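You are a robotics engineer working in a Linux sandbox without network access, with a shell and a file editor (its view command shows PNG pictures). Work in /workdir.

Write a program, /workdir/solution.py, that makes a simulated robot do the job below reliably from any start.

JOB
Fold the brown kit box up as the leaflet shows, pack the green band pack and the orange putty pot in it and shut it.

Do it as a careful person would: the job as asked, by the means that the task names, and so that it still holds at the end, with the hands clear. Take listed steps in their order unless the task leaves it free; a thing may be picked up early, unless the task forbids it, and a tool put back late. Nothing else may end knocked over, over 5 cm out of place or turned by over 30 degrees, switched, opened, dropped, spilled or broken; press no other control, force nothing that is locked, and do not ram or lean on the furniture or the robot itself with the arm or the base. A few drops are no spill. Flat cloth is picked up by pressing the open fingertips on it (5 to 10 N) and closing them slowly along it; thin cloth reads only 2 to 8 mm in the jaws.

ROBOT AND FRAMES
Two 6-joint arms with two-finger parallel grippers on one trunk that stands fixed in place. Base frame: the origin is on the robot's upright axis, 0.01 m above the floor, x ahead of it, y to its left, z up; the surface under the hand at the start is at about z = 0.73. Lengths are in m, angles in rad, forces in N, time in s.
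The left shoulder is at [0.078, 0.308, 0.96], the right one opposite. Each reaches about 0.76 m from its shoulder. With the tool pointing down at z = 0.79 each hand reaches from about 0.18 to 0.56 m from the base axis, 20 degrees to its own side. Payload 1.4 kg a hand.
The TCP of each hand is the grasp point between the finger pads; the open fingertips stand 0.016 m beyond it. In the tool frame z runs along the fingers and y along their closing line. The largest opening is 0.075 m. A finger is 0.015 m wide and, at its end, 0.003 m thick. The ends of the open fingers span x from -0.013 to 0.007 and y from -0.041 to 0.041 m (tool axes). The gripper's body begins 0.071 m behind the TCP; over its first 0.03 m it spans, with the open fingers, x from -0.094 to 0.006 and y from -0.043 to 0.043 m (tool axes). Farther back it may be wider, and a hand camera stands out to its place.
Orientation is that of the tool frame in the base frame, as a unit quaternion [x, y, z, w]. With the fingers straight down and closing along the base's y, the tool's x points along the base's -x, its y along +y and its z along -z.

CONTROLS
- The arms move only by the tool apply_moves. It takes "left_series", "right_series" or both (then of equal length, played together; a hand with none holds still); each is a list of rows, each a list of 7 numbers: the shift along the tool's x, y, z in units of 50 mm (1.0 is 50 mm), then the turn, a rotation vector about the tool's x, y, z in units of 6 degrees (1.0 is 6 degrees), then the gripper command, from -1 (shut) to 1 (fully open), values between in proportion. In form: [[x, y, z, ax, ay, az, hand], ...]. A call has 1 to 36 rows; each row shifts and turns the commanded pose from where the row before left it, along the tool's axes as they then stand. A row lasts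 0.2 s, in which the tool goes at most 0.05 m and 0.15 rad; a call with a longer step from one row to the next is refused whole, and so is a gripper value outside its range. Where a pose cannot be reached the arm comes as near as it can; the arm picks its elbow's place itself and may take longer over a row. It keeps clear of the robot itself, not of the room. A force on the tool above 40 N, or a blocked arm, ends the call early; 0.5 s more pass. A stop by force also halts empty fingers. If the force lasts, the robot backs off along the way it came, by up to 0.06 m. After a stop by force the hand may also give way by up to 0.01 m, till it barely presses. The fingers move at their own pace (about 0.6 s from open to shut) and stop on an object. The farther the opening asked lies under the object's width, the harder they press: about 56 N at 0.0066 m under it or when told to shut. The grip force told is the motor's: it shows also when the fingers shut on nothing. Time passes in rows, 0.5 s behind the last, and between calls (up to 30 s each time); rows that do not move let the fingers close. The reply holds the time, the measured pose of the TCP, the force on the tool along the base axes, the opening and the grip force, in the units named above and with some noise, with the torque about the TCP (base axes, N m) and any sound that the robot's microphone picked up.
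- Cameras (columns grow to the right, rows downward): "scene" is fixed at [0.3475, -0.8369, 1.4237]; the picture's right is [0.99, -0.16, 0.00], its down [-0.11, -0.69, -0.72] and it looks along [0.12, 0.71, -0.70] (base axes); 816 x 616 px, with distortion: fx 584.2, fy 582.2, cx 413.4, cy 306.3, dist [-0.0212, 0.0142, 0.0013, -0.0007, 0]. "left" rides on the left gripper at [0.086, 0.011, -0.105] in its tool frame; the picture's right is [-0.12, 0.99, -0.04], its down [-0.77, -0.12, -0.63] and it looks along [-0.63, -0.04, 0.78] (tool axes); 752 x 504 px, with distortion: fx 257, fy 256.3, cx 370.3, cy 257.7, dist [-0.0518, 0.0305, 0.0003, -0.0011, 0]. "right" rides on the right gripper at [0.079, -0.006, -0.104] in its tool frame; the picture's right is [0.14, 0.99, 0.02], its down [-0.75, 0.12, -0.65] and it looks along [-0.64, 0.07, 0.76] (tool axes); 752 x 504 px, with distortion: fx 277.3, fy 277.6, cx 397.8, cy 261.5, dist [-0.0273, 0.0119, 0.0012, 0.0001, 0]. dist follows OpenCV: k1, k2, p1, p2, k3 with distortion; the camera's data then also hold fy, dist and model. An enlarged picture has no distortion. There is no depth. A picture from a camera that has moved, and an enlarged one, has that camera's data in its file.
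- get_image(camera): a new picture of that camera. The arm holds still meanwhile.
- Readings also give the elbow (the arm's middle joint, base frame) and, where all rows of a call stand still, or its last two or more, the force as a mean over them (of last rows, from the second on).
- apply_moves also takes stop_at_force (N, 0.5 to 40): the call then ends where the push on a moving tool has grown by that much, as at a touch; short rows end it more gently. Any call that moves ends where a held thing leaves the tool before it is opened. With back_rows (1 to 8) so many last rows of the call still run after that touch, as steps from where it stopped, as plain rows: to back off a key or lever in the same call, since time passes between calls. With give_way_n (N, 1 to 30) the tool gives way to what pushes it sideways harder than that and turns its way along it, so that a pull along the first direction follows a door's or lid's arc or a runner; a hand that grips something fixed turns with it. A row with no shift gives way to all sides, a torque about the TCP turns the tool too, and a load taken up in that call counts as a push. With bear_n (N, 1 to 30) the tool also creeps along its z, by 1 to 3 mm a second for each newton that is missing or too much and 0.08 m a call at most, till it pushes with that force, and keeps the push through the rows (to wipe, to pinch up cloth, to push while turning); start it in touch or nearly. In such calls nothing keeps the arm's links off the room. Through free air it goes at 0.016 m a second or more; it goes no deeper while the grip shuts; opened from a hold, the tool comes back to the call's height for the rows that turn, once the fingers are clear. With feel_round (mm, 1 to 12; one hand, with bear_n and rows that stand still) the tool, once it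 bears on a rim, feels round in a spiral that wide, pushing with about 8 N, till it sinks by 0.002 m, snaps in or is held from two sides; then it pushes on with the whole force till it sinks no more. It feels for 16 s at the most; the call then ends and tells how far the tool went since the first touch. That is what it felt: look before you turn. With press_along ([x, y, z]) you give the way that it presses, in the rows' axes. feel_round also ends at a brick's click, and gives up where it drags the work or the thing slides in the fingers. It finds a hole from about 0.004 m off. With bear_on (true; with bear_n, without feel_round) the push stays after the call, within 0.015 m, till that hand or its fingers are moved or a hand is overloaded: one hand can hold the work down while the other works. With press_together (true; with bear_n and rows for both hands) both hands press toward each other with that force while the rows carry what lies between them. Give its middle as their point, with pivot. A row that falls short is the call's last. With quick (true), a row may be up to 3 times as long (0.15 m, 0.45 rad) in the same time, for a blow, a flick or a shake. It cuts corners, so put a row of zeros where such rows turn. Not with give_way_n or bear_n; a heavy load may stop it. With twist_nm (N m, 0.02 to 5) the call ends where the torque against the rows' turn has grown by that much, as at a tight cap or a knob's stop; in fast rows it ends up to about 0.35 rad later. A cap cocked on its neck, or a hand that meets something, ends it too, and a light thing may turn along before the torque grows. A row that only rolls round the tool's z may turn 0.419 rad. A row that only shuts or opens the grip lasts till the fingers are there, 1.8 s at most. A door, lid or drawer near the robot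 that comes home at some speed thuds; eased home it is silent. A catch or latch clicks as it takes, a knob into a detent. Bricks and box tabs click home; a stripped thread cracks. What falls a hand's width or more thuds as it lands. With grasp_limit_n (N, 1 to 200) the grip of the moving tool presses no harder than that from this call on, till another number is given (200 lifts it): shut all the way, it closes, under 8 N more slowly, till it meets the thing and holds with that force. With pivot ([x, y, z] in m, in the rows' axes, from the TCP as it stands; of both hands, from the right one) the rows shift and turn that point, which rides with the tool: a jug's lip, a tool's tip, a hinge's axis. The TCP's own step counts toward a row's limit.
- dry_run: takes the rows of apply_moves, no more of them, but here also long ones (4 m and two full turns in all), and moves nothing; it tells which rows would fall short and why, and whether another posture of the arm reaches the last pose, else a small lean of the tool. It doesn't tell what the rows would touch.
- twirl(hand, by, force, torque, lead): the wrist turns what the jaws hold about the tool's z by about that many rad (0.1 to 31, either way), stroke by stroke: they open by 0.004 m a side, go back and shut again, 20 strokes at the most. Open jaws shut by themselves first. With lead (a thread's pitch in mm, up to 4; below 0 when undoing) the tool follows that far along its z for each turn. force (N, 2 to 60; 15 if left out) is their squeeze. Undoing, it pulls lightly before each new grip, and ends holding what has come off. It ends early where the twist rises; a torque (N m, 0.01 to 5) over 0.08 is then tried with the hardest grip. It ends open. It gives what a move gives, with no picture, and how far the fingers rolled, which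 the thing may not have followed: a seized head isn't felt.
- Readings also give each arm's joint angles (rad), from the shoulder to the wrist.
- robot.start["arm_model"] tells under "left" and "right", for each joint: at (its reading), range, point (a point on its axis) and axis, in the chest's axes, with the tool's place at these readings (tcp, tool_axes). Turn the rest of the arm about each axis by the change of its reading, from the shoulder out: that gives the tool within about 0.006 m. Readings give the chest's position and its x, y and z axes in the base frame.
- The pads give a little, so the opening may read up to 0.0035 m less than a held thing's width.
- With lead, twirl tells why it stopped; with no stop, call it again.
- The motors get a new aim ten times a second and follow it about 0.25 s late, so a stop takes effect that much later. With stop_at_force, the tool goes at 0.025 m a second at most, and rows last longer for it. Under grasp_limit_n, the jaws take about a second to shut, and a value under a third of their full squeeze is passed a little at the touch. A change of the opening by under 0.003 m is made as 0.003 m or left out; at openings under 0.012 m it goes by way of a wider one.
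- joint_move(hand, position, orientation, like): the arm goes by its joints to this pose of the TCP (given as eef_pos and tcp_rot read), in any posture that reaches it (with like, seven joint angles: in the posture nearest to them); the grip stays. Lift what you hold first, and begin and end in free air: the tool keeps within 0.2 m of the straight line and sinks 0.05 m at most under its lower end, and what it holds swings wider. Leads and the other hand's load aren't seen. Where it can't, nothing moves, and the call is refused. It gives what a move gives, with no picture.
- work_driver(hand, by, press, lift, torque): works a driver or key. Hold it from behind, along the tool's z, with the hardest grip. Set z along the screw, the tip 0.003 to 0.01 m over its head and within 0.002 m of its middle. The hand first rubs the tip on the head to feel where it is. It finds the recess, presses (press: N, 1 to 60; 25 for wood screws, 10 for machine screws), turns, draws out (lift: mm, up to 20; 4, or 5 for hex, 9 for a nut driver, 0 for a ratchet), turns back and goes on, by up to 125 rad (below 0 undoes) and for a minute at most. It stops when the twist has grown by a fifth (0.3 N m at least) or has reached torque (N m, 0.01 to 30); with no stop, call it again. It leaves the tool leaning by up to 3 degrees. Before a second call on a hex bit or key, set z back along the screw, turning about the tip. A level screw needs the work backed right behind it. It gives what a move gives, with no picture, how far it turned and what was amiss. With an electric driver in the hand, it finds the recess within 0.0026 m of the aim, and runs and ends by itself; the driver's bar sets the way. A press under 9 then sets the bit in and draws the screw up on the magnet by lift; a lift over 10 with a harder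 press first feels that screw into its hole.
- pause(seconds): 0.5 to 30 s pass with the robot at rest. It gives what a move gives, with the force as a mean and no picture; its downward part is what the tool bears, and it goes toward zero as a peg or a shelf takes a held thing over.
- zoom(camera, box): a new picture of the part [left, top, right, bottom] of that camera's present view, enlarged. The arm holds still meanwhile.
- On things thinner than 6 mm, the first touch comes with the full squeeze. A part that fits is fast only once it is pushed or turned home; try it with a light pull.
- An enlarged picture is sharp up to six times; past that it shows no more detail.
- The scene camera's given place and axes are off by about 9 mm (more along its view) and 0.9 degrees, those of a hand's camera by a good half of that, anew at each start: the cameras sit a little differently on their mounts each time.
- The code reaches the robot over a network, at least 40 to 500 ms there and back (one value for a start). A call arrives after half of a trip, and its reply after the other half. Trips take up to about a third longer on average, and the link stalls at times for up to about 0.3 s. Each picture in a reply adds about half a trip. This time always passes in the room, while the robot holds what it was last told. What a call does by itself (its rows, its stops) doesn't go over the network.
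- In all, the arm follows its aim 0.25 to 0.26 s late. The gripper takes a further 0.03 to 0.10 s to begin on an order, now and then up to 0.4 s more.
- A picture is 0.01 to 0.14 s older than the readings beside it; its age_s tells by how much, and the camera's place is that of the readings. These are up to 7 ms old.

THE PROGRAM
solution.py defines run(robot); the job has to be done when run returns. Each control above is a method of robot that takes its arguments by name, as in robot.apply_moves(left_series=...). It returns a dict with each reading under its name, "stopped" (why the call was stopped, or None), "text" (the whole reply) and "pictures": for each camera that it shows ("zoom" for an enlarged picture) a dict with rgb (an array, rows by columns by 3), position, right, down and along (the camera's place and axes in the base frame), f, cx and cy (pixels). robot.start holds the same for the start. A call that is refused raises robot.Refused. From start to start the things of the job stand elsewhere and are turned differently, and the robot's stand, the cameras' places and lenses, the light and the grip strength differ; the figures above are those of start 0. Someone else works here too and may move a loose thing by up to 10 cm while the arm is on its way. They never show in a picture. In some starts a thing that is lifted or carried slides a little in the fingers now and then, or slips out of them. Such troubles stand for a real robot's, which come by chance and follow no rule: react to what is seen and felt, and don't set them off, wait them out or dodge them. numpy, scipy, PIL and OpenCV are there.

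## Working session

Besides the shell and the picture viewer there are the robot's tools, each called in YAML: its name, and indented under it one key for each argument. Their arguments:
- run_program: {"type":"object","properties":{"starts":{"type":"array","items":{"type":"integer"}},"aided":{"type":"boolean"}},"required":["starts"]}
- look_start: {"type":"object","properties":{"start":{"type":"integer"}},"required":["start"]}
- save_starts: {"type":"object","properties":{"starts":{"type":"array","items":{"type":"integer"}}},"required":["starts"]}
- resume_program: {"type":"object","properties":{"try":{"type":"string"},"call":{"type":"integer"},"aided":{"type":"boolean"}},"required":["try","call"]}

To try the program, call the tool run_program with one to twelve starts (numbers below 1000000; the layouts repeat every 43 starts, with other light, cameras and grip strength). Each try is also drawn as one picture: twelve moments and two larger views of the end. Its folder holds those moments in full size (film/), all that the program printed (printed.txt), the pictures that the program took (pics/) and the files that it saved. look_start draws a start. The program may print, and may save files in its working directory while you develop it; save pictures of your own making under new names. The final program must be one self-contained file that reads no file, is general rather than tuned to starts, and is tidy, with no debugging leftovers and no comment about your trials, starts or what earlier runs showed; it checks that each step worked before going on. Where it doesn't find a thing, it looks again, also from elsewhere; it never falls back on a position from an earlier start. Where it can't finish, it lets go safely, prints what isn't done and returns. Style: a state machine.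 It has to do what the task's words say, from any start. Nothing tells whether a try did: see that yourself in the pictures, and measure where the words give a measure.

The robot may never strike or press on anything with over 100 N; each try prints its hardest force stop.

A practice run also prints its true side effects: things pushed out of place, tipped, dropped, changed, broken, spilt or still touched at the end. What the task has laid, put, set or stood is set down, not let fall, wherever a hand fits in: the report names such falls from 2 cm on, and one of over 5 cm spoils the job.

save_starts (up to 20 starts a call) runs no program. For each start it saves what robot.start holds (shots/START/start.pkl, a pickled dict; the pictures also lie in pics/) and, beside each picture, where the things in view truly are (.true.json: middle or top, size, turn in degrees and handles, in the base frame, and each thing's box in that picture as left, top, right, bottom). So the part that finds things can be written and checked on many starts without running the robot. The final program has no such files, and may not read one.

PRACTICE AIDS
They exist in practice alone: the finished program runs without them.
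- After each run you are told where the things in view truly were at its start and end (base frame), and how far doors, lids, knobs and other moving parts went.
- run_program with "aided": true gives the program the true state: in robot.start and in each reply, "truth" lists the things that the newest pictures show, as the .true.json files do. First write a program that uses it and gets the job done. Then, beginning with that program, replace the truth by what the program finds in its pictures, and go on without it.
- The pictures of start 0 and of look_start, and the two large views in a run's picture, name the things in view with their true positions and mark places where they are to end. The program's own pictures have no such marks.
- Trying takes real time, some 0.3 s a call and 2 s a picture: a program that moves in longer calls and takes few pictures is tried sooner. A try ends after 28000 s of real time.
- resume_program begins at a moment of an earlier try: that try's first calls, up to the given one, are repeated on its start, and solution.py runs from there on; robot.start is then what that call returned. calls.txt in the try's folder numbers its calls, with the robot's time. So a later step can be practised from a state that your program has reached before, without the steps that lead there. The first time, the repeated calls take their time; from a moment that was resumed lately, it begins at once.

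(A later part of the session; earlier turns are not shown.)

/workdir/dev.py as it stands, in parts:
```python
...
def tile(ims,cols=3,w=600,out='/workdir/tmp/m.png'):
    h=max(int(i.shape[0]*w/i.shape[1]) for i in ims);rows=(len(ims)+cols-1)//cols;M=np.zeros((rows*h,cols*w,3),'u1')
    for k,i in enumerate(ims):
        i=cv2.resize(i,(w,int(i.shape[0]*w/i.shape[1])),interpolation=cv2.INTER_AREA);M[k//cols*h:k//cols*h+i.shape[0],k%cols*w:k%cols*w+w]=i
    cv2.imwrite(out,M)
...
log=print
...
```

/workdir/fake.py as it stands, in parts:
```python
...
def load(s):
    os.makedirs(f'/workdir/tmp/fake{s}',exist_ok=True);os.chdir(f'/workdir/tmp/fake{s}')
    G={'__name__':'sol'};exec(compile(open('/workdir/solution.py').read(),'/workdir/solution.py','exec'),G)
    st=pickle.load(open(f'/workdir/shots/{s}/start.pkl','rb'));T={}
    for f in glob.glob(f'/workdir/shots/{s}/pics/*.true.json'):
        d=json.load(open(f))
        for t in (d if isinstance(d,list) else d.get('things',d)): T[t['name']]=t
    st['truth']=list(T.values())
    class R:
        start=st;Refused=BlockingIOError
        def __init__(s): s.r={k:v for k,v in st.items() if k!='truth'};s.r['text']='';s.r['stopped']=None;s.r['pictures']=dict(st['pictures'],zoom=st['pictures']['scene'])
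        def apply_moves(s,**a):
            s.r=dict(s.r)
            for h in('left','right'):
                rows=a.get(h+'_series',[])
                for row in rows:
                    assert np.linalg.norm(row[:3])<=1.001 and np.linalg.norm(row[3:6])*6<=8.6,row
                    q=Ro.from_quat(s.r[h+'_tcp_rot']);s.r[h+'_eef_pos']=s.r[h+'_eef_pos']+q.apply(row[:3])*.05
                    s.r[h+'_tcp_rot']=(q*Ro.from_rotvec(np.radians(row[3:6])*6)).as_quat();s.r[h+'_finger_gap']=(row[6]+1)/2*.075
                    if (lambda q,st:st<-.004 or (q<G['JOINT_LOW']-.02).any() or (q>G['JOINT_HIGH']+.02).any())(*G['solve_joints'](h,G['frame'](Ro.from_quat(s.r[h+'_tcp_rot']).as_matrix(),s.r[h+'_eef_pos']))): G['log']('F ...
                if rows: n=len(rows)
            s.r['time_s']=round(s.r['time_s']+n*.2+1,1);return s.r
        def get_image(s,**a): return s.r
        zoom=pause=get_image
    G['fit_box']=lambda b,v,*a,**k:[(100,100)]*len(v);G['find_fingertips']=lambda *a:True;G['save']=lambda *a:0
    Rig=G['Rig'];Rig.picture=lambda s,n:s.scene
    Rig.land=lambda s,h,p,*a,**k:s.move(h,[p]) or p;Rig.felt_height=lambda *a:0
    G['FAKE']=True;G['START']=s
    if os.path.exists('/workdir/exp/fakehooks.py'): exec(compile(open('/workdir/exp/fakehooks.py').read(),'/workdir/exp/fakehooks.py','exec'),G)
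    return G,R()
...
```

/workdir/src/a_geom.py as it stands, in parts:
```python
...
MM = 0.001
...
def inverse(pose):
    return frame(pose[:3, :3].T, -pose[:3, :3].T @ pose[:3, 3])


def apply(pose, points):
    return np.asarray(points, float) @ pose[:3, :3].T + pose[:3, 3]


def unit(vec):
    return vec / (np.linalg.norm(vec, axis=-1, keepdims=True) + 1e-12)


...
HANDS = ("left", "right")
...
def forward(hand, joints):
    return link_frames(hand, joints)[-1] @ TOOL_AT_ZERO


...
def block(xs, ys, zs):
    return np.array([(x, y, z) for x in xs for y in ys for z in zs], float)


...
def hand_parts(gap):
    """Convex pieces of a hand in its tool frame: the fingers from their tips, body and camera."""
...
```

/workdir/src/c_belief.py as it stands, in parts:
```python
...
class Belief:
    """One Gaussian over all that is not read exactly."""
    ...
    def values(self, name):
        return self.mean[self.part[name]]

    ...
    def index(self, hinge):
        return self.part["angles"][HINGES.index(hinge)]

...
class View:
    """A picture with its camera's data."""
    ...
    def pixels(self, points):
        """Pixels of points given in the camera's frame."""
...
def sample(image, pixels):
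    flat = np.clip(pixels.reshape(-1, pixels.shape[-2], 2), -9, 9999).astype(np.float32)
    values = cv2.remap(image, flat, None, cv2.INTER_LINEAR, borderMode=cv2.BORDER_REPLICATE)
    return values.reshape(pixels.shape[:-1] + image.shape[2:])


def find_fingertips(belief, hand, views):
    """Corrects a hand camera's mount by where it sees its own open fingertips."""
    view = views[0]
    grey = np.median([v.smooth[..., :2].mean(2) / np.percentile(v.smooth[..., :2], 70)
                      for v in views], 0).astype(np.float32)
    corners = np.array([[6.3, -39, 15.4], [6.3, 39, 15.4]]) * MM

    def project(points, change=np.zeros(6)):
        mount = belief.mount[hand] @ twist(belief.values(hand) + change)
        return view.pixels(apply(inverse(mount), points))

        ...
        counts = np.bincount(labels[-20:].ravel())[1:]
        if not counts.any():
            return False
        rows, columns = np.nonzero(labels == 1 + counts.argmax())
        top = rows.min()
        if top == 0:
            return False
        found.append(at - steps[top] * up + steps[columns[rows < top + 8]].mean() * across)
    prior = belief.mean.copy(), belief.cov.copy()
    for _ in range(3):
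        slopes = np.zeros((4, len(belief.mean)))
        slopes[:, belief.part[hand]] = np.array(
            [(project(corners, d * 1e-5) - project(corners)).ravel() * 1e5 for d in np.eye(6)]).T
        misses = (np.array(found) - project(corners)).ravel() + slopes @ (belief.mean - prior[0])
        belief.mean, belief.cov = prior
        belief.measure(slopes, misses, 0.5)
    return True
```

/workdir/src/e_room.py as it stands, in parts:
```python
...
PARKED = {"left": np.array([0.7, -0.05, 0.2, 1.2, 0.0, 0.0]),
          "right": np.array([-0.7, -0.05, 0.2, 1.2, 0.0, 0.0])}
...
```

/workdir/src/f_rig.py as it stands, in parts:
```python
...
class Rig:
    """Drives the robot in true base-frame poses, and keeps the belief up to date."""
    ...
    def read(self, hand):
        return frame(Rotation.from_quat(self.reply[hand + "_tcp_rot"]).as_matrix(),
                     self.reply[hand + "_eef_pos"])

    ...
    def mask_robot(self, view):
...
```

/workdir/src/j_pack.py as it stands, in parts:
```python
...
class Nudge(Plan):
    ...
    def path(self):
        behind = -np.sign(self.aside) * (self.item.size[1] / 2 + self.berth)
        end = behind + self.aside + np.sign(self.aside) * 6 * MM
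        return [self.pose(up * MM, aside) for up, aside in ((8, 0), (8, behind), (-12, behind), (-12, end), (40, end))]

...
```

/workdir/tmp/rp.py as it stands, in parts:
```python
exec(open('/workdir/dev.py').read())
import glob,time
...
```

View /workdir/tmp/m.png

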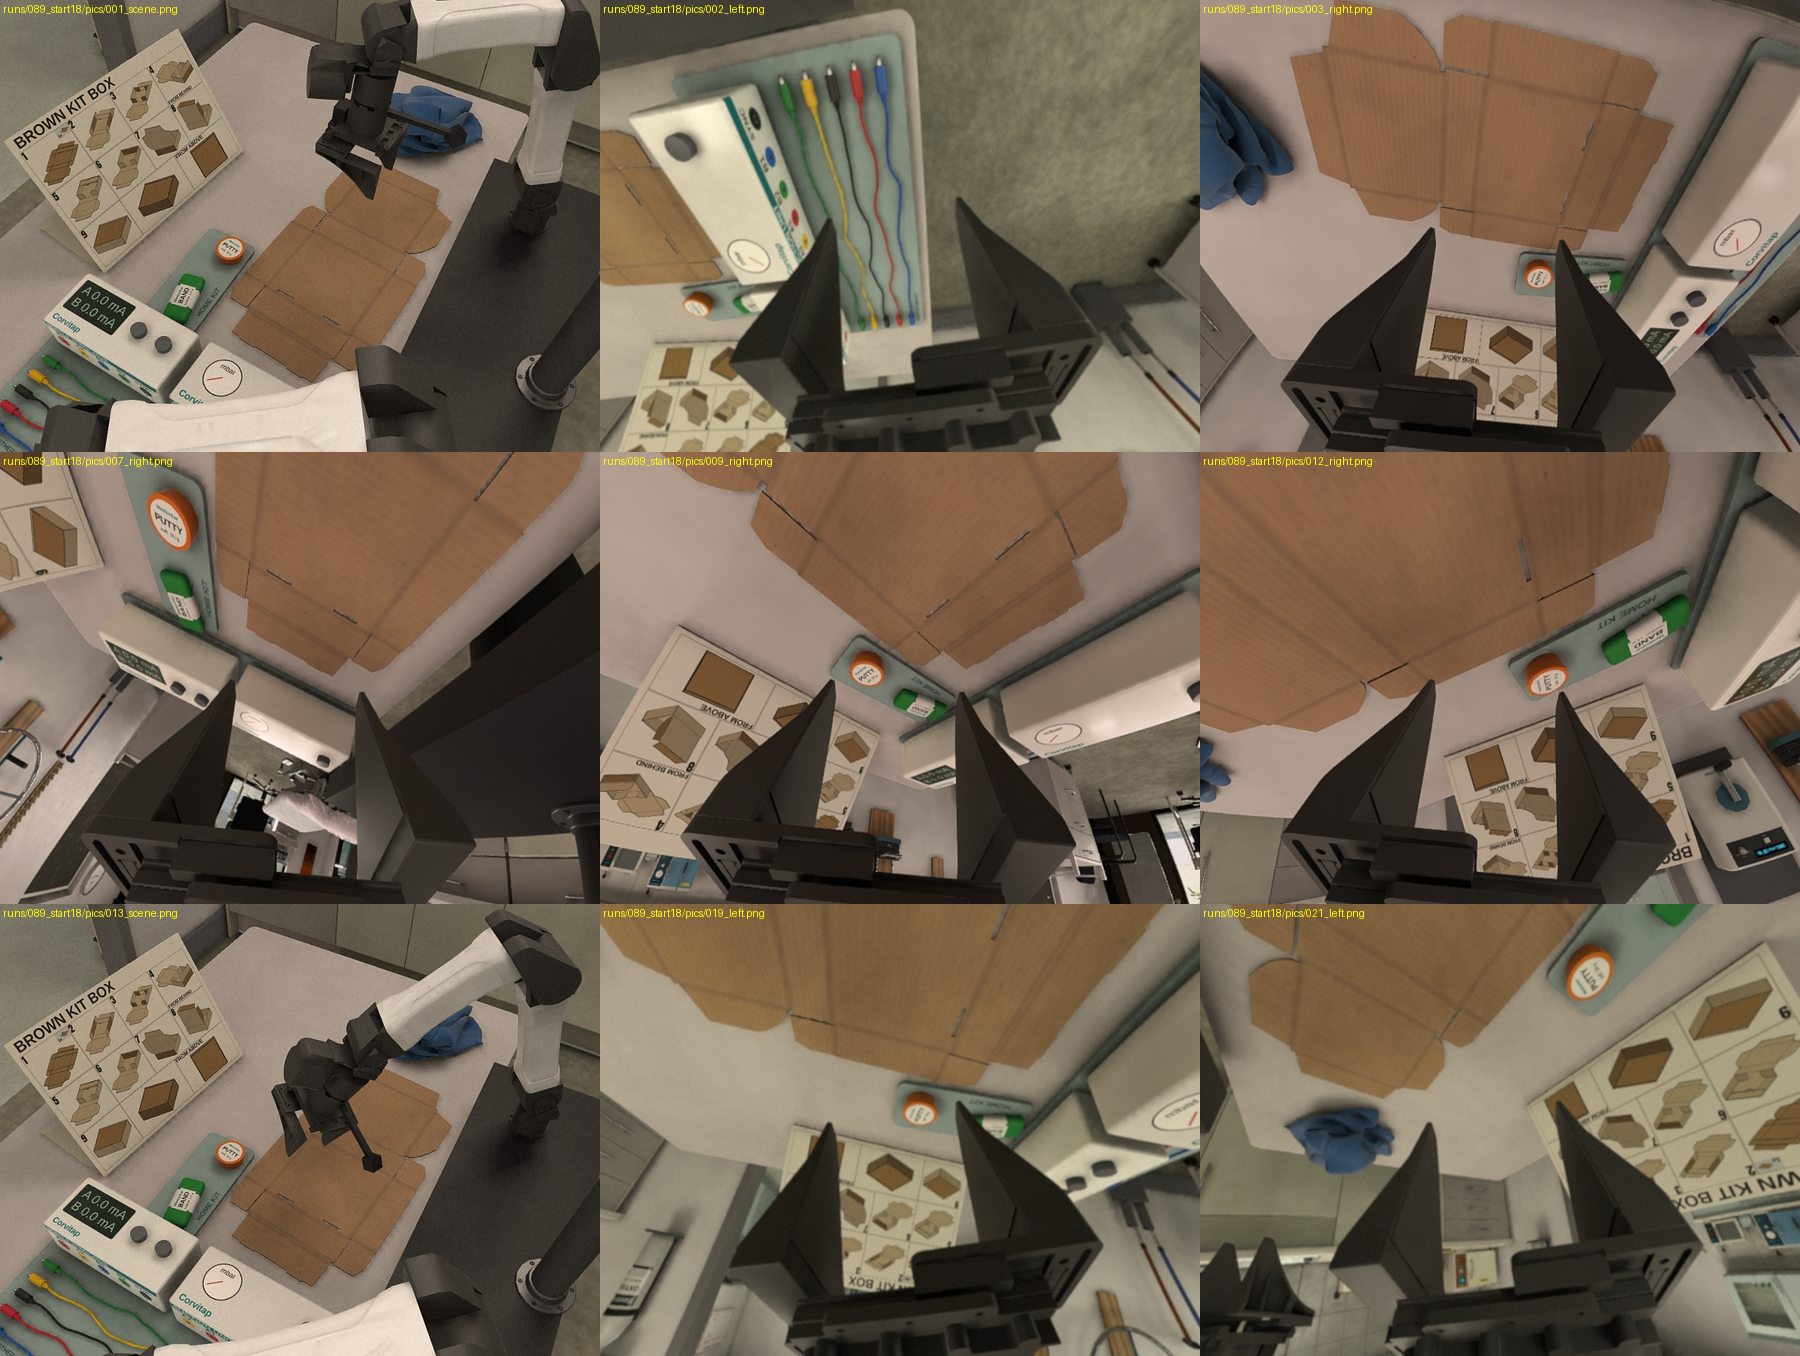

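```bash
cd /workdir && for s in $(seq 0 19); do d=$(ls -d runs/*_start$s | while read r; do [ -f $r/pics/002_left.png ] && [ -f $r/pics/003_right.png ] && grep -q "CK sides" $r/log.txt 2>/dev/null && echo $r; done | tail -1); echo "$s $d $(ls $d/pics/*.png | xargs -n1 basename | sort -n | sed -n 4,15p | tr '\n' ' ')"; done; cat runs/089_start15/pics/003_right.json; ls shots/15 shots/15/pics; sed -n 1,60p src/a_geom.py | head -70
```

```text
0 runs/087_start0 001_scene.png 002_left.png 003_right.png 007_right.png 009_right.png 012_right.png 018_left.png 020_left.png 023_left.png 027_scene.png 031_left.png 045_right.png 
1 runs/089_start1 001_scene.png 002_left.png 003_right.png 007_right.png 010_right.png 012_right.png 018_left.png 020_left.png 023_left.png 027_scene.png 033_left.png 046_right.png 
2 runs/089_start2 001_scene.png 002_left.png 003_right.png 007_right.png 009_right.png 012_right.png 018_left.png 020_left.png 023_left.png 027_scene.png 031_left.png 042_right.png 
3 runs/087_start3 001_scene.png 002_left.png 003_right.png 007_right.png 010_right.png 012_right.png 017_left.png 019_left.png 022_left.png 025_scene.png 029_left.png 042_right.png 
4 runs/089_start4 001_scene.png 002_left.png 003_right.png 007_right.png 009_right.png 012_right.png 018_left.png 020_left.png 023_left.png 026_scene.png 030_left.png 040_right.png 
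5 runs/087_start5 001_scene.png 002_left.png 003_right.png 007_right.png 010_right.png 012_right.png 017_left.png 019_left.png 022_left.png 025_scene.png 028_right.png 039_left.png 
6 runs/089_start6 001_scene.png 002_left.png 003_right.png 007_right.png 010_right.png 012_right.png 017_left.png 019_left.png 022_left.png 026_scene.png 030_left.png 043_right.png 
7 runs/089_start7 001_scene.png 002_left.png 003_right.png 007_right.png 009_right.png 012_right.png 018_left.png 021_left.png 023_left.png 027_scene.png 033_left.png 046_right.png 
8 runs/089_start8 001_scene.png 002_left.png 003_right.png 008_right.png 010_right.png 013_right.png 019_left.png 022_left.png 024_left.png 028_scene.png 032_left.png 044_right.png 
9 runs/087_start9 001_scene.png 002_left.png 003_right.png 007_right.png 009_right.png 012_right.png 018_left.png 020_left.png 023_left.png 027_scene.png 031_left.png 044_right.png 
10 runs/089_start10 001_scene.png 002_left.png 003_right.png 007_right.png 009_right.png 012_right.png 018_left.png 020_left.png 023_left.png 027_scene.png 031_left.png 046_right.png 
11 runs/087_start11 001_scene.png 002_left.png 003_right.png 007_right.png 010_right.png 012_right.png 018_left.png 020_left.png 023_left.png 026_scene.png 030_right.png 041_left.png 
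12 runs/089_start12 001_scene.png 002_left.png 003_right.png 008_right.png 010_right.png 013_right.png 018_left.png 020_left.png 023_left.png 026_scene.png 029_left.png 039_right.png 
13 runs/087_start13 001_scene.png 002_left.png 003_right.png 007_right.png 009_right.png 012_right.png 018_left.png 020_left.png 023_left.png 026_scene.png 030_left.png 044_right.png 
14 runs/087_start14 001_scene.png 002_left.png 003_right.png 007_right.png 009_right.png 012_right.png 018_left.png 020_left.png 023_left.png 027_scene.png 031_left.png 042_right.png 
15 runs/089_start15 001_scene.png 002_left.png 003_right.png 008_right.png 010_right.png 013_right.png 018_left.png 020_left.png 023_left.png 026_scene.png 029_left.png 048_left.png 
16 runs/087_start16 001_scene.png 002_left.png 003_right.png 007_right.png 009_right.png 012_right.png 018_left.png 020_left.png 023_left.png 027_scene.png 031_left.png 042_right.png 
17 runs/089_start17 001_scene.png 002_left.png 003_right.png 009_right.png 011_right.png 014_right.png 020_left.png 022_left.png 025_left.png 028_scene.png 032_left.png 043_right.png 
18 runs/089_start18 001_scene.png 002_left.png 003_right.png 007_right.png 009_right.png 012_right.png 013_scene.png 019_left.png 021_left.png 024_left.png 027_scene.png 033_left.png 
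19 runs/089_start19 001_scene.png 002_left.png 003_right.png 007_right.png 010_right.png 012_right.png 018_left.png 020_left.png 023_left.png 026_scene.png 030_left.png 041_right.png 
{"position": [0.2777, -0.1647, 1.0505], "right": [-0.1566, 0.9876, -0.014], "down": [0.7612, 0.1297, 0.6355], "along": [0.6294, 0.0888, -0.772], "f": 299.6, "cx": 383.2, "cy": 249.1, "fy": 300.2, "dist": [-0.053, 0.0134, 0.0001, -0.0018, 0], "model": "radial", "age_s": 0.04}shots/15:
pics
start.pkl

shots/15/pics:
000_left.json
000_left.png
000_left.true.json
000_right.json
000_right.png
000_right.true.json
000_scene.json
000_scene.png
000_scene.true.json
import collections
import contextlib
import copy
import functools
import itertools
import math
import re

import cv2
import numpy as np
from scipy.optimize import least_squares
from scipy.spatial.transform import Rotation

# ----------------------------------------------------------------------------
# Geometry
# ----------------------------------------------------------------------------

MM = 0.001
X, Y, Z = np.eye(3)
IDENTITY = np.eye(4)


def frame(rot=None, pos=(0, 0, 0)):
    out = IDENTITY.copy()
    if rot is not None:
        out[:3, :3] = rot
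    out[:3, 3] = pos
    return out


def rodrigues(vec):
    return cv2.Rodrigues(np.asarray(vec, float))[0]


def rotvec(rot):
    return Rotation.from_matrix(rot).as_rotvec()


def spin(axis, degrees):
    return rodrigues(np.asarray(axis, float) * np.radians(degrees))


def cross(a, b):
    return a[..., [1, 2, 0]] * b[..., [2, 0, 1]] - a[..., [2, 0, 1]] * b[..., [1, 2, 0]]


def pivot(point, axis):
    """The constant, cosine and sine terms of a turn about an axis through a point."""
    full, quarter, half = (frame(rot, point - rot @ point) for rot in (spin(axis, a) for a in (0, 90, 180)))
    return np.stack([full + half, full - half, 2 * quarter - full - half], -1) / 2


def turned(terms, radians):
    return terms @ (1.0, math.cos(radians), math.sin(radians))


def inverse(pose):
    return frame(pose[:3, :3].T, -pose[:3, :3].T @ pose[:3, 3])
```

```bash
cd /workdir && cat > tmp/calib.py <<'EOF'
exec(open('/workdir/dev.py').read())
from PIL import Image
def rundir(s):
    for r in sorted(glob.glob(f'/workdir/runs/*_start{s}'))[::-1]:
        if os.path.exists(r+'/pics/003_right.png') and os.path.exists(r+'/log.txt') and 'CK sides' in open(r+'/log.txt').read(): return r
def pic(f):
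    d=json.load(open(f[:-4]+'.json'));d['rgb']=np.array(Image.open(f).convert('RGB'));return d
class R: pass
def setup(s):
    r=R();r.start=pickle.load(open(f'/workdir/shots/{s}/start.pkl','rb'))
    g=Rig(r);d=rundir(s)
    files=sorted(glob.glob(d+'/pics/*.png'),key=lambda f:int(os.path.basename(f).split('_')[0]))[3:]
    name=lambda f:f.split('_')[-1][:-4]
    right=[f for f in files[3:] if name(f)=='right'][:3];left=[f for f in files[3:] if name(f)=='left'][:3]
    last=next(f for f in files[files.index(left[-1]):] if name(f)=='scene')
    start={h:g.read(h) for h in HANDS};park={h:forward(h,PARKED[h]) for h in HANDS}
    def view(f,base):
        v=View(name(f),pic(f));reads=dict(base)
        if v.name in HANDS: reads[v.name]=v.read@inverse(g.belief.mount[v.name])
        g.read=lambda h:reads[h];g.mask_robot(v);return v
    T=json.load(open(f'/workdir/shots/{s}/pics/000_scene.true.json'))
    T=T if isinstance(T,list) else T['things']
    return g,[view(f,start) for f in files[:3]],[view(f,park) for f in right],[view(f,park) for f in left],view(last,park),{t['name']:t for t in T}
EOF
cat > tmp/ft1.py <<'EOF'
exec(open('/workdir/tmp/calib.py').read())
import inspect
src=open('/workdir/src/c_belief.py').read();src=src[src.index('def find_fingertips'):].replace("    prior = belief","    global F;F=np.array(found),project(corners)\n    prior = belief");exec(src)
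ims=[]
for s in map(int,sys.argv[1:]):
    g,first,right,left,last,T=setup(s)
    for h,vs in (('right',right),('left',left)):
        F=None;ok=find_fingertips(g.belief,h,vs)
        print(s,h,ok,g.belief.values(h)[:3]*1000,np.degrees(g.belief.values(h)[3:]),None if F is None else (F[0]-F[1]).ravel())
        if F:
          for p in F[0]:
            im=np.median([v.rgb for v in vs],0).astype('u1')[...,::-1]
            M=np.float32([[5,0,100-5*p[0]],[0,5,100-5*p[1]]]);c=cv2.warpAffine(im,M,(200,200));cv2.circle(c,(100,100),2,(0,0,255),-1);cv2.putText(c,f'{s}{h[0]}',(3,15),0,0.5,(0,255,255));ims.append(c)
tile(ims,8,200)
EOF
rm -f tmp/m.png; python3 tmp/ft1.py 15 17 18 10 6 19 1 2
```

```text
15 right True [-0.02  2.48 -8.74] [-0.09 -0.01  0.14] [ 4.89 -3.11 -4.56 -4.78]
15 left True [ 1.38  1.31 -3.31] [0.13 0.05 1.43] [-1.42 -0.13 -5.91 -5.05]
17 right True [-2.27  0.26 -7.12] [ 0.1  -0.08 -1.02] [10.2  -1.43  1.97  0.85]
17 left True [-4.06 -4.69 -0.85] [ 0.15 -0.15  0.07] [8.29 9.2  7.46 9.08]
18 right True [ 18.21   4.08 -47.09] [-0.19  0.79 -1.63] [-15.1   -9.63 -54.26  -7.58]
18 left True [-1.02  4.92 -0.71] [-0.17 -0.01 -0.28] [  2.59 -11.4    1.96 -10.45]
10 right True [-2.19 -1.12 -5.34] [ 0.  -0.1  0.3] [8.27 3.39 2.47 2.27]
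10 left True [ 1.46 -1.11 -5.06] [0.04 0.04 0.04] [ 0.55  3.77 -5.36  3.6 ]
6 right True [-5.6   1.96 -3.26] [-0.06 -0.12 -0.42] [12.94 -3.58  9.42 -2.22]
6 left True [3.4  2.19 4.57] [-0.08  0.13 -0.2 ] [-11.04  -5.87  -5.61  -5.61]
19 right True [-4.19 -2.14 -8.23] [ 0.08 -0.15 -0.05] [15.24  7.5   5.97  5.83]
19 left True [  0.45  -2.57 -10.23] [ 0.07  0.03 -0.28] [ 3.17  6.17 -8.5   8.25]
1 right True [-0.34  1.2  -5.68] [-0.04 -0.03  0.1 ] [ 4.86 -0.41 -1.38 -1.87]
1 left True [ 2.77 -6.14 -5.85] [0.22 0.1  0.19] [-3.18 13.69 -9.74 13.55]
2 right True [-1.2  -6.54  7.47] [ 0.14 -0.05  0.7 ] [-2.62 14.35  5.48 11.79]
2 left True [-3.39 -1.85  1.2 ] [ 0.06 -0.12  0.04] [6.61 3.87 8.24 3.89]
```

View /workdir/tmp/m.png

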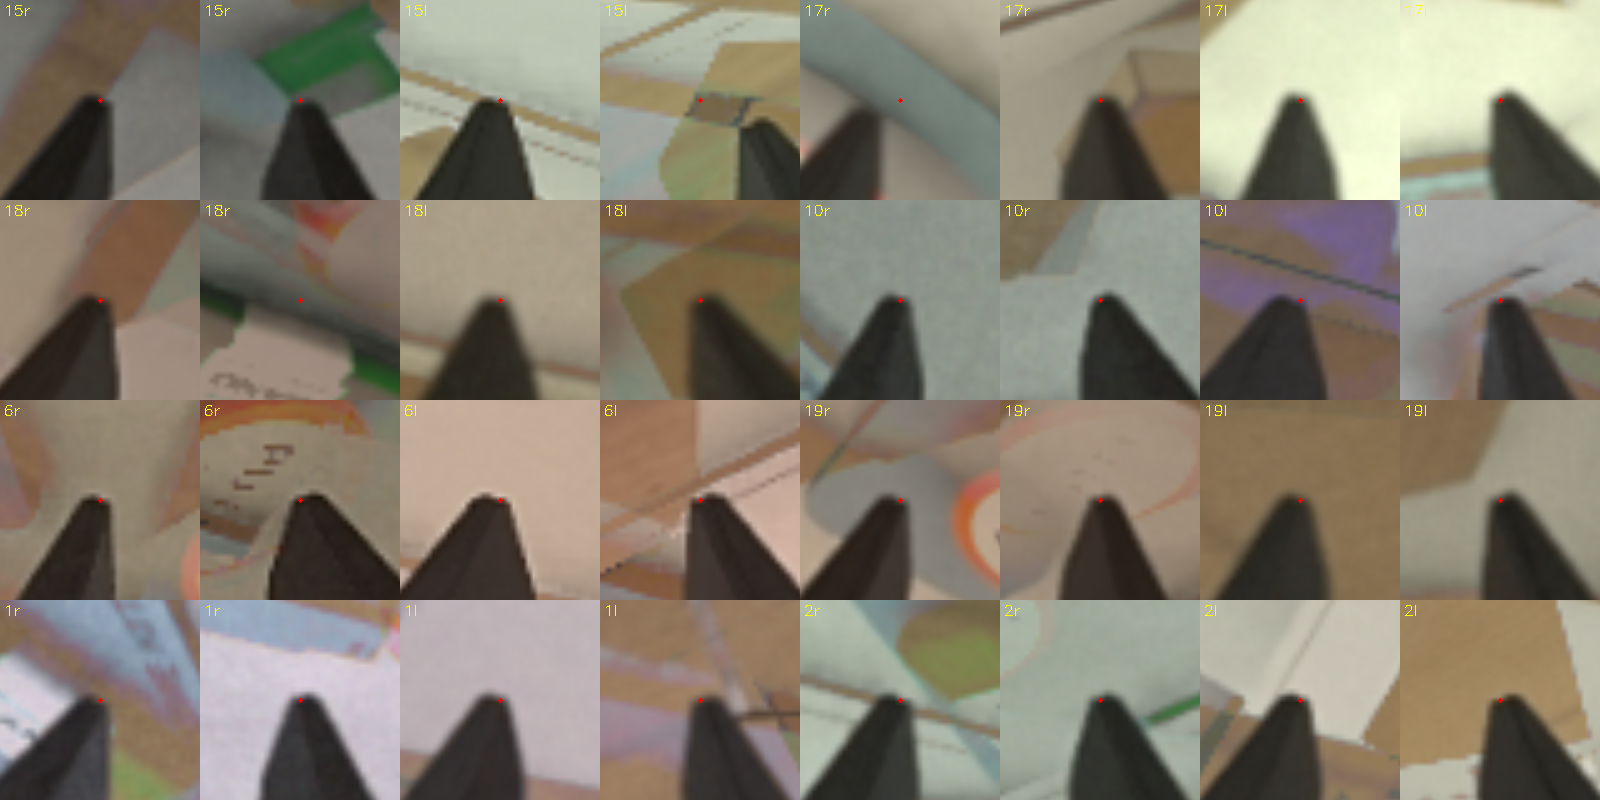

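```bash
cd /workdir && cat > tmp/ft2.py <<'EOF'
exec(open('/workdir/tmp/calib.py').read())
corners = np.array([[6.3, -39, 15.4], [6.3, 39, 15.4]]) * MM
def tip(grey,at,up):
        across = np.array([-up[1], up[0]])
        steps = np.arange(-45, 45, 0.25)
        patch = sample(grey.astype(np.float32), at - steps[:, None, None] * up + steps[None, :, None] * across)
        limit = (np.percentile(patch[-100:], 8) + np.percentile(patch[:100], 30)) / 2
        labels = cv2.connectedComponents((patch < limit).astype(np.uint8))[1]
        counts = np.bincount(labels[-20:].ravel())[1:]
        rows, columns = np.nonzero(labels == 1 + counts.argmax())
        top = rows.min()
        return at - steps[top] * up + steps[columns[rows < top + 8]].mean() * across
D=[]
for s in range(20):
    g,first,right,left,last,T=setup(s)
    for h,vs in (('right',first[2:3]+right),('left',first[1:2]+left)):
        project=lambda p: vs[0].pixels(apply(inverse(g.belief.mount[h]),p))
        G=np.array([v.smooth[..., :2].mean(2) / np.percentile(v.smooth[..., :2], 70) for v in vs])
        for k,c in enumerate(corners):
            at=project(c);up=unit(at - project(c - 0.01 * Z + np.sign(c[1]) * 0.001 * Y))
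            m=tip(G.max(0),at,up);o=[tip(x,at,up) for x in (np.median(G[1:],0),*G)]
            x0,y0=at.astype(int)-80
            D.append(dict(s=s,h=h,k=k,G=G[:,y0:y0+160,x0:x0+160].copy(),at=at-(x0,y0),up=up,old=o[0]-(x0,y0),max=m-(x0,y0),parts=[project(p)-(x0,y0) for p in hand_parts(0.075)[:8]]))
            print(s,h[0],k,np.linalg.norm(np.array(o)-m,axis=1).round(1),end=' | ')
    print()
pickle.dump(D,open('tmp/tips.pkl','wb'))
EOF
python3 tmp/ft2.py; grep -n "def hand_parts" -B22 -A16 src/a_geom.py
```

```text
0 r 0 [0.3 0.3 1.  0.3 0.3] | 0 r 1 [0.3 0.3 0.3 9.6 0.3] | 0 l 0 [ 0.5 66.7  0.5  0.5  0. ] | 0 l 1 [ 0.8  0.5 21.7  1.   0.8] | 
1 r 0 [ 0.5  0.3 17.6  0.5  0.5] | 1 r 1 [0.3 0.5 0.3 0.3 0.3] | 1 l 0 [0.3 0.  0.3 0.5 0.1] | 1 l 1 [ 0.5  0.8 24.2  0.3  1. ] | 
2 r 0 [ 0.6  0.1  1.  20.   0.3] | 2 r 1 [0.8 0.2 0.9 0.6 0.3] | 2 l 0 [ 0.5 65.7  0.3  0.5  0.1] | 2 l 1 [ 0.   0.4  0.5 36.5  0.1] | 
3 r 0 [ 0.3  0.3 52.8  0.1  0.5] | 3 r 1 [ 0.   0.3 39.2 47.9  0. ] | 3 l 0 [ 0.2  0.5  0.3 28.2  0.3] | 3 l 1 [ 0.2  0.3 46.1  1.   0.5] | 
4 r 0 [ 0.8  0.3 45.1  0.3  0.6] | 4 r 1 [ 0.1  0.3 38.7  0.4  0.3] | 4 l 0 [ 0.5 68.7  5.9  0.5  0. ] | 4 l 1 [0.1 0.4 0.9 0.5 0. ] | 
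5 r 0 [0.4 1.5 1.1 0.3 0.5] | 5 r 1 [ 0.3  0.3  0.5 24.3  0. ] | 5 l 0 [0.  0.5 0.3 0.2 0.3] | 5 l 1 [ 1.   1.7 48.2  1.5  1.2] | 
6 r 0 [0.3 0.1 0.5 0.3 0.3] | 6 r 1 [ 0.3  0.5  8.8 69.7  0.3] | 6 l 0 [0.3 1.  4.5 0.5 0.3] | 6 l 1 [ 0.8  0.3 48.5  7.4  0.5] | 
7 r 0 [ 0.3  0.5 53.8  0.8  0.3] | 7 r 1 [ 0.3  0.6 40.   0.3  0.8] | 7 l 0 [0.3 0.6 0.  0.8 0.1] | 7 l 1 [ 0.6  0.6 41.8  0.1  0.3] | 
8 r 0 [0.5 0.3 0.1 0.4 0.6] | 8 r 1 [ 0.3 43.1  0.4  0.2  1. ] | 8 l 0 [ 0.3 58.7  0.3  0.5  0.4] | 8 l 1 [ 0.4  0.3 56.4  0.3  0.3] | 
9 r 0 [ 0.1  0.1 61.6  0.1  3.3] | 9 r 1 [0.5 0.  0.  0.8 0.3] | 9 l 0 [ 0.8  0.1 15.5 42.4  0. ] | 9 l 1 [ 0.5  0.5  0.8 39.3  0.3] | 
10 r 0 [ 0.1  0.6 13.8  0.3  0.8] | 10 r 1 [ 0.3  0.6  0.3 29.8  0.3] | 10 l 0 [ 0.4  0.8 30.5 26.8  0.3] | 10 l 1 [0.8 0.8 1.  0.3 0.8] | 
11 r 0 [0.5 0.3 0.8 0.8 0.5] | 11 r 1 [0.3 0.3 0.  0.1 0. ] | 11 l 0 [0.3 0.1 0.  0.  0.3] | 11 l 1 [ 0.4  0.3 44.8  0.   0.1] | 
12 r 0 [ 0.3  0.  34.6  0.5  0.1] | 12 r 1 [ 0.1  0.1 42.4 39.9  7.1] | 12 l 0 [ 0.5  0.7 28.3  0.5  0.3] | 12 l 1 [ 0.3  0.4 28.  19.5  0.3] | 
13 r 0 [ 0.5  0.5 38.8  0.   0.8] | 13 r 1 [ 0.8  0.1 45.9 44.3  0. ] | 13 l 0 [0.3 0.3 0.  0.  0.1] | 13 l 1 [ 0.7  0.2 46.   0.7  0. ] | 
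14 r 0 [ 0.6  0.9 46.8  0.8  0.8] | 14 r 1 [ 0.3  0.1 39.9  0.1  0.5] | 14 l 0 [ 0.2 63.3  0.   0.3  0. ] | 14 l 1 [ 0.4  0.3 53.8  0.   0.1] | 
15 r 0 [0.1 0.  1.2 0.3 0.1] | 15 r 1 [ 1.2  0.3 50.1 38.5  1.5] | 15 l 0 [ 0.3  0.3 42.5  0.3  0. ] | 15 l 1 [10.5 54.8 63.6 15.6  0.5] | 
16 r 0 [ 0.4  0.  47.1  1.   1. ] | 16 r 1 [0.3 0.3 0.5 0.3 0.8] | 16 l 0 [0.  0.  0.5 0.3 0.4] | 16 l 1 [ 1.1  0.1 52.5  0.3  0.4] | 
17 r 0 [ 5.9  0.5 40.8  4.9  0.5] | 17 r 1 [1.  0.5 0.1 1.3 1. ] | 17 l 0 [0.1 0.5 0.5 0.3 0.5] | 17 l 1 [0.5 0.3 0.8 0.  0.2] | 
18 r 0 [0.2 0.3 0.4 0.5 0.3] | 18 r 1 [42.8 38.3 43.1 40.9  0. ] | 18 l 0 [0.  1.2 0.3 0.1 0.1] | 18 l 1 [ 1.   0.8  1.8 25.5  1. ] | 
19 r 0 [ 0.1  0.3 30.2  0.3  1. ] | 19 r 1 [ 0.   0.5 48.2  0.1  1. ] | 19 l 0 [ 0.3 40.4  0.5  0.5  0.5] | 19 l 1 [0.5 8.3 0.8 0.  0. ] | 
145-    out = np.hypot(*wrist[:2]) - 0.02 - 0.074 * np.cos(pitch)
146-    up = wrist[2] + 0.074 * np.sin(pitch)
147-    upper, fore, span = 0.264, np.hypot(0.245, 0.06), np.hypot(out, up)
148-    cosine = (span ** 2 - upper ** 2 - fore ** 2) / (2 * upper * fore)
149-    bend = np.arccos(np.clip(cosine, -1, 1))
150-    shoulder = np.arctan2(out, up) - np.arctan2(fore * np.sin(bend), upper + fore * np.cos(bend))
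151-    elbow = bend - np.arctan2(0.245, 0.06)
152-    joints = np.array([yaw, shoulder, elbow, pitch - shoulder - elbow, swing, roll])
153-    return joints, upper + fore - 0.004 - span
154-
155-
156-def within_reach(hand, pose):
157-    joints, stretch = solve_joints(hand, pose)
158-    allowed = np.clip(joints, JOINT_LOW + 0.02, JOINT_HIGH - 0.02)
159-    return pose if stretch > 0 and (allowed == joints).all() else forward(hand, allowed)
160-
161-
162-def block(xs, ys, zs):
163-    return np.array([(x, y, z) for x in xs for y in ys for z in zs], float)
164-
165-
166-@functools.lru_cache(200)
167:def hand_parts(gap):
168-    """Convex pieces of a hand in its tool frame: the fingers from their tips, body and camera."""
169-    levels = [(16, -4, 3), (-9, -27, 7.5), (-33, -50, 17), (-54, -92, 22), (-63, -92, 22)]
170-    parts = [np.vstack([block((back, 7), (0, sign * thick), (z,)) * MM + sign * gap / 2 * Y
171-                        for z, back, thick in pair])
172-             for pair in zip(levels, levels[1:]) for sign in (-1, 1)]
173-    parts.append(block((-94, 7), (-45, 45), (-63, -88)) * MM)
174-    for first in (0, 45):
175-        parts.append(np.array([heading(a) * 30 + (-44, 0, z)
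176-                               for a in range(first, 360, 90) for z in (-88, -195)]) * MM)
177-    parts.append(block((-20, 80), (-12, 12), (-112, -126)) * MM)
178-    parts.append(np.array([(x, y, z) for y in (-22, 22) for x, z in
179-                           ((70, -116), (91, -95), (112, -116), (91, -137))]) * MM)
180-    return np.array(parts)
181-
182-
183-LINK_PARTS = [(1, block((-15, 55), (-35, 35), (20, 300)) * MM),
```

```bash
cd /workdir && cat > tmp/ft3.py <<'EOF'
exec(open('/workdir/dev.py').read())
D=pickle.load(open('tmp/tips.pkl','rb'))
def tip(grey,at,outline,R=12):
    steps=np.arange(-45,45.1,0.25)
    patch=sample(grey.astype(np.float32), at+np.dstack(np.meshgrid(steps,steps)))
    n=8*R+1
    shape=np.zeros((n,n),np.float32)
    cv2.fillConvexPoly(shape,cv2.convexHull(np.round((outline-at+R)*64).astype(np.int32)),1,shift=4)
    rim=cv2.GaussianBlur(shape,(0,0),8,borderType=cv2.BORDER_REPLICATE)-shape
    sc=cv2.matchTemplate(patch,rim,cv2.TM_CCOEFF)
    _,top,_,loc=cv2.minMaxLoc(sc)
    return at+steps[list(loc)]+R, top/np.abs(rim).sum()
for R in (8,12,18):
  for cap in (0.5,0.7):
    E=[];S=[];Q=[]
    for d in D:
        up=d['up'];ac=np.array([-up[1],up[0]])*(1 if d['k'] else -1)
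        G=np.minimum(d['G'],cap)
        f,q=tip(G.mean(0),d['at'],d['parts'][d['k']],R);Q.append(q/cap)
        ref=d['old'] if np.linalg.norm(d['old']-d['max'])<2 else d['max']+0.4*up
        E.append([(f-ref)@up,(f-ref)@ac])
        S+=[np.linalg.norm(tip(g,d['at'],d['parts'][d['k']],R)[0]-f) for g in G]
    E=np.array(E);S=np.array(S);print(R,cap,E.mean(0),E.std(0),np.abs(E-E.mean(0)).max(0),'single >1px',(S>1).sum(),'>3',(S>3).sum(),np.median(S),np.percentile(Q,[0,10,50,100]))
EOF
python3 tmp/ft3.py
```

```text
8 0.5 [-4.76 -0.17] [1.35 0.46] [6.98 1.48] single >1px 85 >3 44 0.5 [0.07 0.07 0.09 0.13]
8 0.7 [-3.39  0.11] [0.55 0.35] [2.26 1.26] single >1px 37 >3 5 0.3535533905932738 [0.12 0.13 0.15 0.19]
12 0.5 [-5.09 -0.35] [1.33 0.51] [3.9  1.51] single >1px 89 >3 49 0.5590169943749475 [0.07 0.08 0.1  0.13]
12 0.7 [-3.63 -0.04] [0.79 0.42] [2.77 1.41] single >1px 49 >3 5 0.5 [0.12 0.13 0.16 0.18]
18 0.5 [-5.55 -0.41] [1.76 0.59] [6.64 1.57] single >1px 87 >3 42 0.5 [0.07 0.08 0.1  0.13]
18 0.7 [-3.93 -0.11] [1.02 0.53] [3.4  1.47] single >1px 47 >3 3 0.5 [0.12 0.13 0.15 0.18]
```

```bash
cd /workdir && cat > tmp/ft4.py <<'EOF'
exec(open('/workdir/tmp/ft3.py').read().split('for R in')[0])
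from scipy.optimize import minimize
P={}
for s in range(20):
    st=pickle.load(open(f'/workdir/shots/{s}/start.pkl','rb'));b=Belief(st)
    for h in HANDS: P[s,h]=(View(h,st['pictures'][h]),inverse(b.mount[h]))
def outline(d,p):
    v,M=P[d['s'],d['h']];sg=1 if d['k'] else -1
    pts=np.vstack([block((p[0],6.3),(37.5,37.5+p[1]),(15.4,)),block((p[2],6.3),(37.5+p[4],37.5+p[3]),(0,))])*[1,sg,1]*MM
    return v.pixels(apply(M,pts))
def ev(p,R,cap,full=False):
    E=[];S=[];Q=[]
    for d in D:
        up=d['up'];ac=np.array([-up[1],up[0]])*(1 if d['k'] else -1)
        G=np.minimum(d['G'],cap);o=outline(d,p)
        f,q=tip(G.mean(0),d['at'],o,R);Q.append(q/cap)
        ref=d['old'] if np.linalg.norm(d['old']-d['max'])<2 else d['max']+0.4*up
        E.append([(f-ref)@up,(f-ref)@ac])
        if full: S+=[np.linalg.norm(tip(g,d['at'],o,R)[0]-f) for g in G]
    E=np.array(E);S=np.array(S)
    if full: print(p,R,cap,E.mean(0),E.std(0),np.abs(E-E.mean(0)).max(0),'single >1px',(S>1).sum(),'>3',(S>3).sum(),np.median(S),np.percentile(Q,[0,10,50,100]))
    return -np.mean(Q)
p0=np.array([-4,3,-18,6,0.])
r=minimize(ev,p0,args=(14,0.9),method='Nelder-Mead',options=dict(maxfev=110,initial_simplex=np.vstack([p0,p0+np.diag([4,-1,5,-1.5,0.7])])));print(r.x,r.fun)
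for R in (8,12,18):
    for cap in (0.8,1.0,1.5): ev(r.x,R,cap,True)
EOF
timeout 550 python3 tmp/ft4.py
```

```text
[ -4.   3. -18.   6.   0.] nan
[ -4.   3. -18.   6.   0.] 8 0.8 [31.99 19.66] [20.07 33.33] [31.9  48.86] single >1px 0 >3 0 0.0 [nan nan nan nan]
[ -4.   3. -18.   6.   0.] 8 1.0 [31.99 19.66] [20.07 33.33] [31.9  48.86] single >1px 0 >3 0 0.0 [nan nan nan nan]
[ -4.   3. -18.   6.   0.] 8 1.5 [31.99 19.66] [20.07 33.33] [31.9  48.86] single >1px 0 >3 0 0.0 [nan nan nan nan]
[ -4.   3. -18.   6.   0.] 12 0.8 [28.59 17.67] [18.13 29.92] [29.51 45.24] single >1px 0 >3 0 0.0 [nan nan nan nan]
[ -4.   3. -18.   6.   0.] 12 1.0 [28.59 17.67] [18.13 29.92] [29.51 45.24] single >1px 0 >3 0 0.0 [nan nan nan nan]
[ -4.   3. -18.   6.   0.] 12 1.5 [28.59 17.67] [18.13 29.92] [29.51 45.24] single >1px 0 >3 0 0.0 [nan nan nan nan]
[ -4.   3. -18.   6.   0.] 18 0.8 [23.49 14.69] [15.26 24.85] [26.18 39.81] single >1px 0 >3 0 0.0 [nan nan nan nan]
[ -4.   3. -18.   6.   0.] 18 1.0 [23.49 14.69] [15.26 24.85] [26.18 39.81] single >1px 0 >3 0 0.0 [nan nan nan nan]
[ -4.   3. -18.   6.   0.] 18 1.5 [23.49 14.69] [15.26 24.85] [26.18 39.81] single >1px 0 >3 0 0.0 [nan nan nan nan]<string>:12: RuntimeWarning: invalid value encountered in scalar divide
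```

```bash
cd /workdir && sed -i 's|    return v.pixels(apply(M,pts))|    return v.pixels(apply(M,pts))-v.pixels(apply(M,np.array([6.3,39*sg,15.4])*MM))+d["at"]|' tmp/ft4.py && timeout 550 python3 tmp/ft4.py
```

```text
[ -6.66   2.58 -19.19   5.41   0.43] -0.17123225331306458
[ -6.66   2.58 -19.19   5.41   0.43] 8 0.8 [-1.25  1.56] [0.42 0.38] [1.4  1.16] single >1px 13 >3 6 0.3535533905932738 [0.13 0.15 0.17 0.2 ]
[ -6.66   2.58 -19.19   5.41   0.43] 8 1.0 [-0.87  1.65] [0.39 0.39] [1.23 1.19] single >1px 14 >3 10 0.25 [0.13 0.14 0.17 0.21]
[ -6.66   2.58 -19.19   5.41   0.43] 8 1.5 [-0.62  1.72] [0.4  0.39] [1.08 1.13] single >1px 34 >3 29 0.25 [0.08 0.1  0.12 0.17]
[ -6.66   2.58 -19.19   5.41   0.43] 12 0.8 [-1.25  1.51] [0.45 0.42] [1.59 1.22] single >1px 16 >3 5 0.3535533905932738 [0.13 0.15 0.17 0.2 ]
[ -6.66   2.58 -19.19   5.41   0.43] 12 1.0 [-0.83  1.64] [0.43 0.43] [1.27 1.24] single >1px 12 >3 9 0.25 [0.13 0.14 0.17 0.21]
[ -6.66   2.58 -19.19   5.41   0.43] 12 1.5 [-0.55  1.71] [0.43 0.43] [1.36 1.12] single >1px 26 >3 22 0.25 [0.08 0.1  0.12 0.17]
[ -6.66   2.58 -19.19   5.41   0.43] 18 0.8 [-1.29  1.49] [0.56 0.49] [1.74 1.38] single >1px 25 >3 6 0.3535533905932738 [0.13 0.15 0.17 0.2 ]
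[ -6.66   2.58 -19.19   5.41   0.43] 18 1.0 [-0.82  1.64] [0.51 0.49] [1.58 1.27] single >1px 11 >3 10 0.25 [0.12 0.14 0.17 0.21]
[ -6.66   2.58 -19.19   5.41   0.43] 18 1.5 [-0.48  1.7 ] [0.5  0.48] [1.37 1.27] single >1px 19 >3 18 0.25 [0.08 0.1  0.12 0.16]
```

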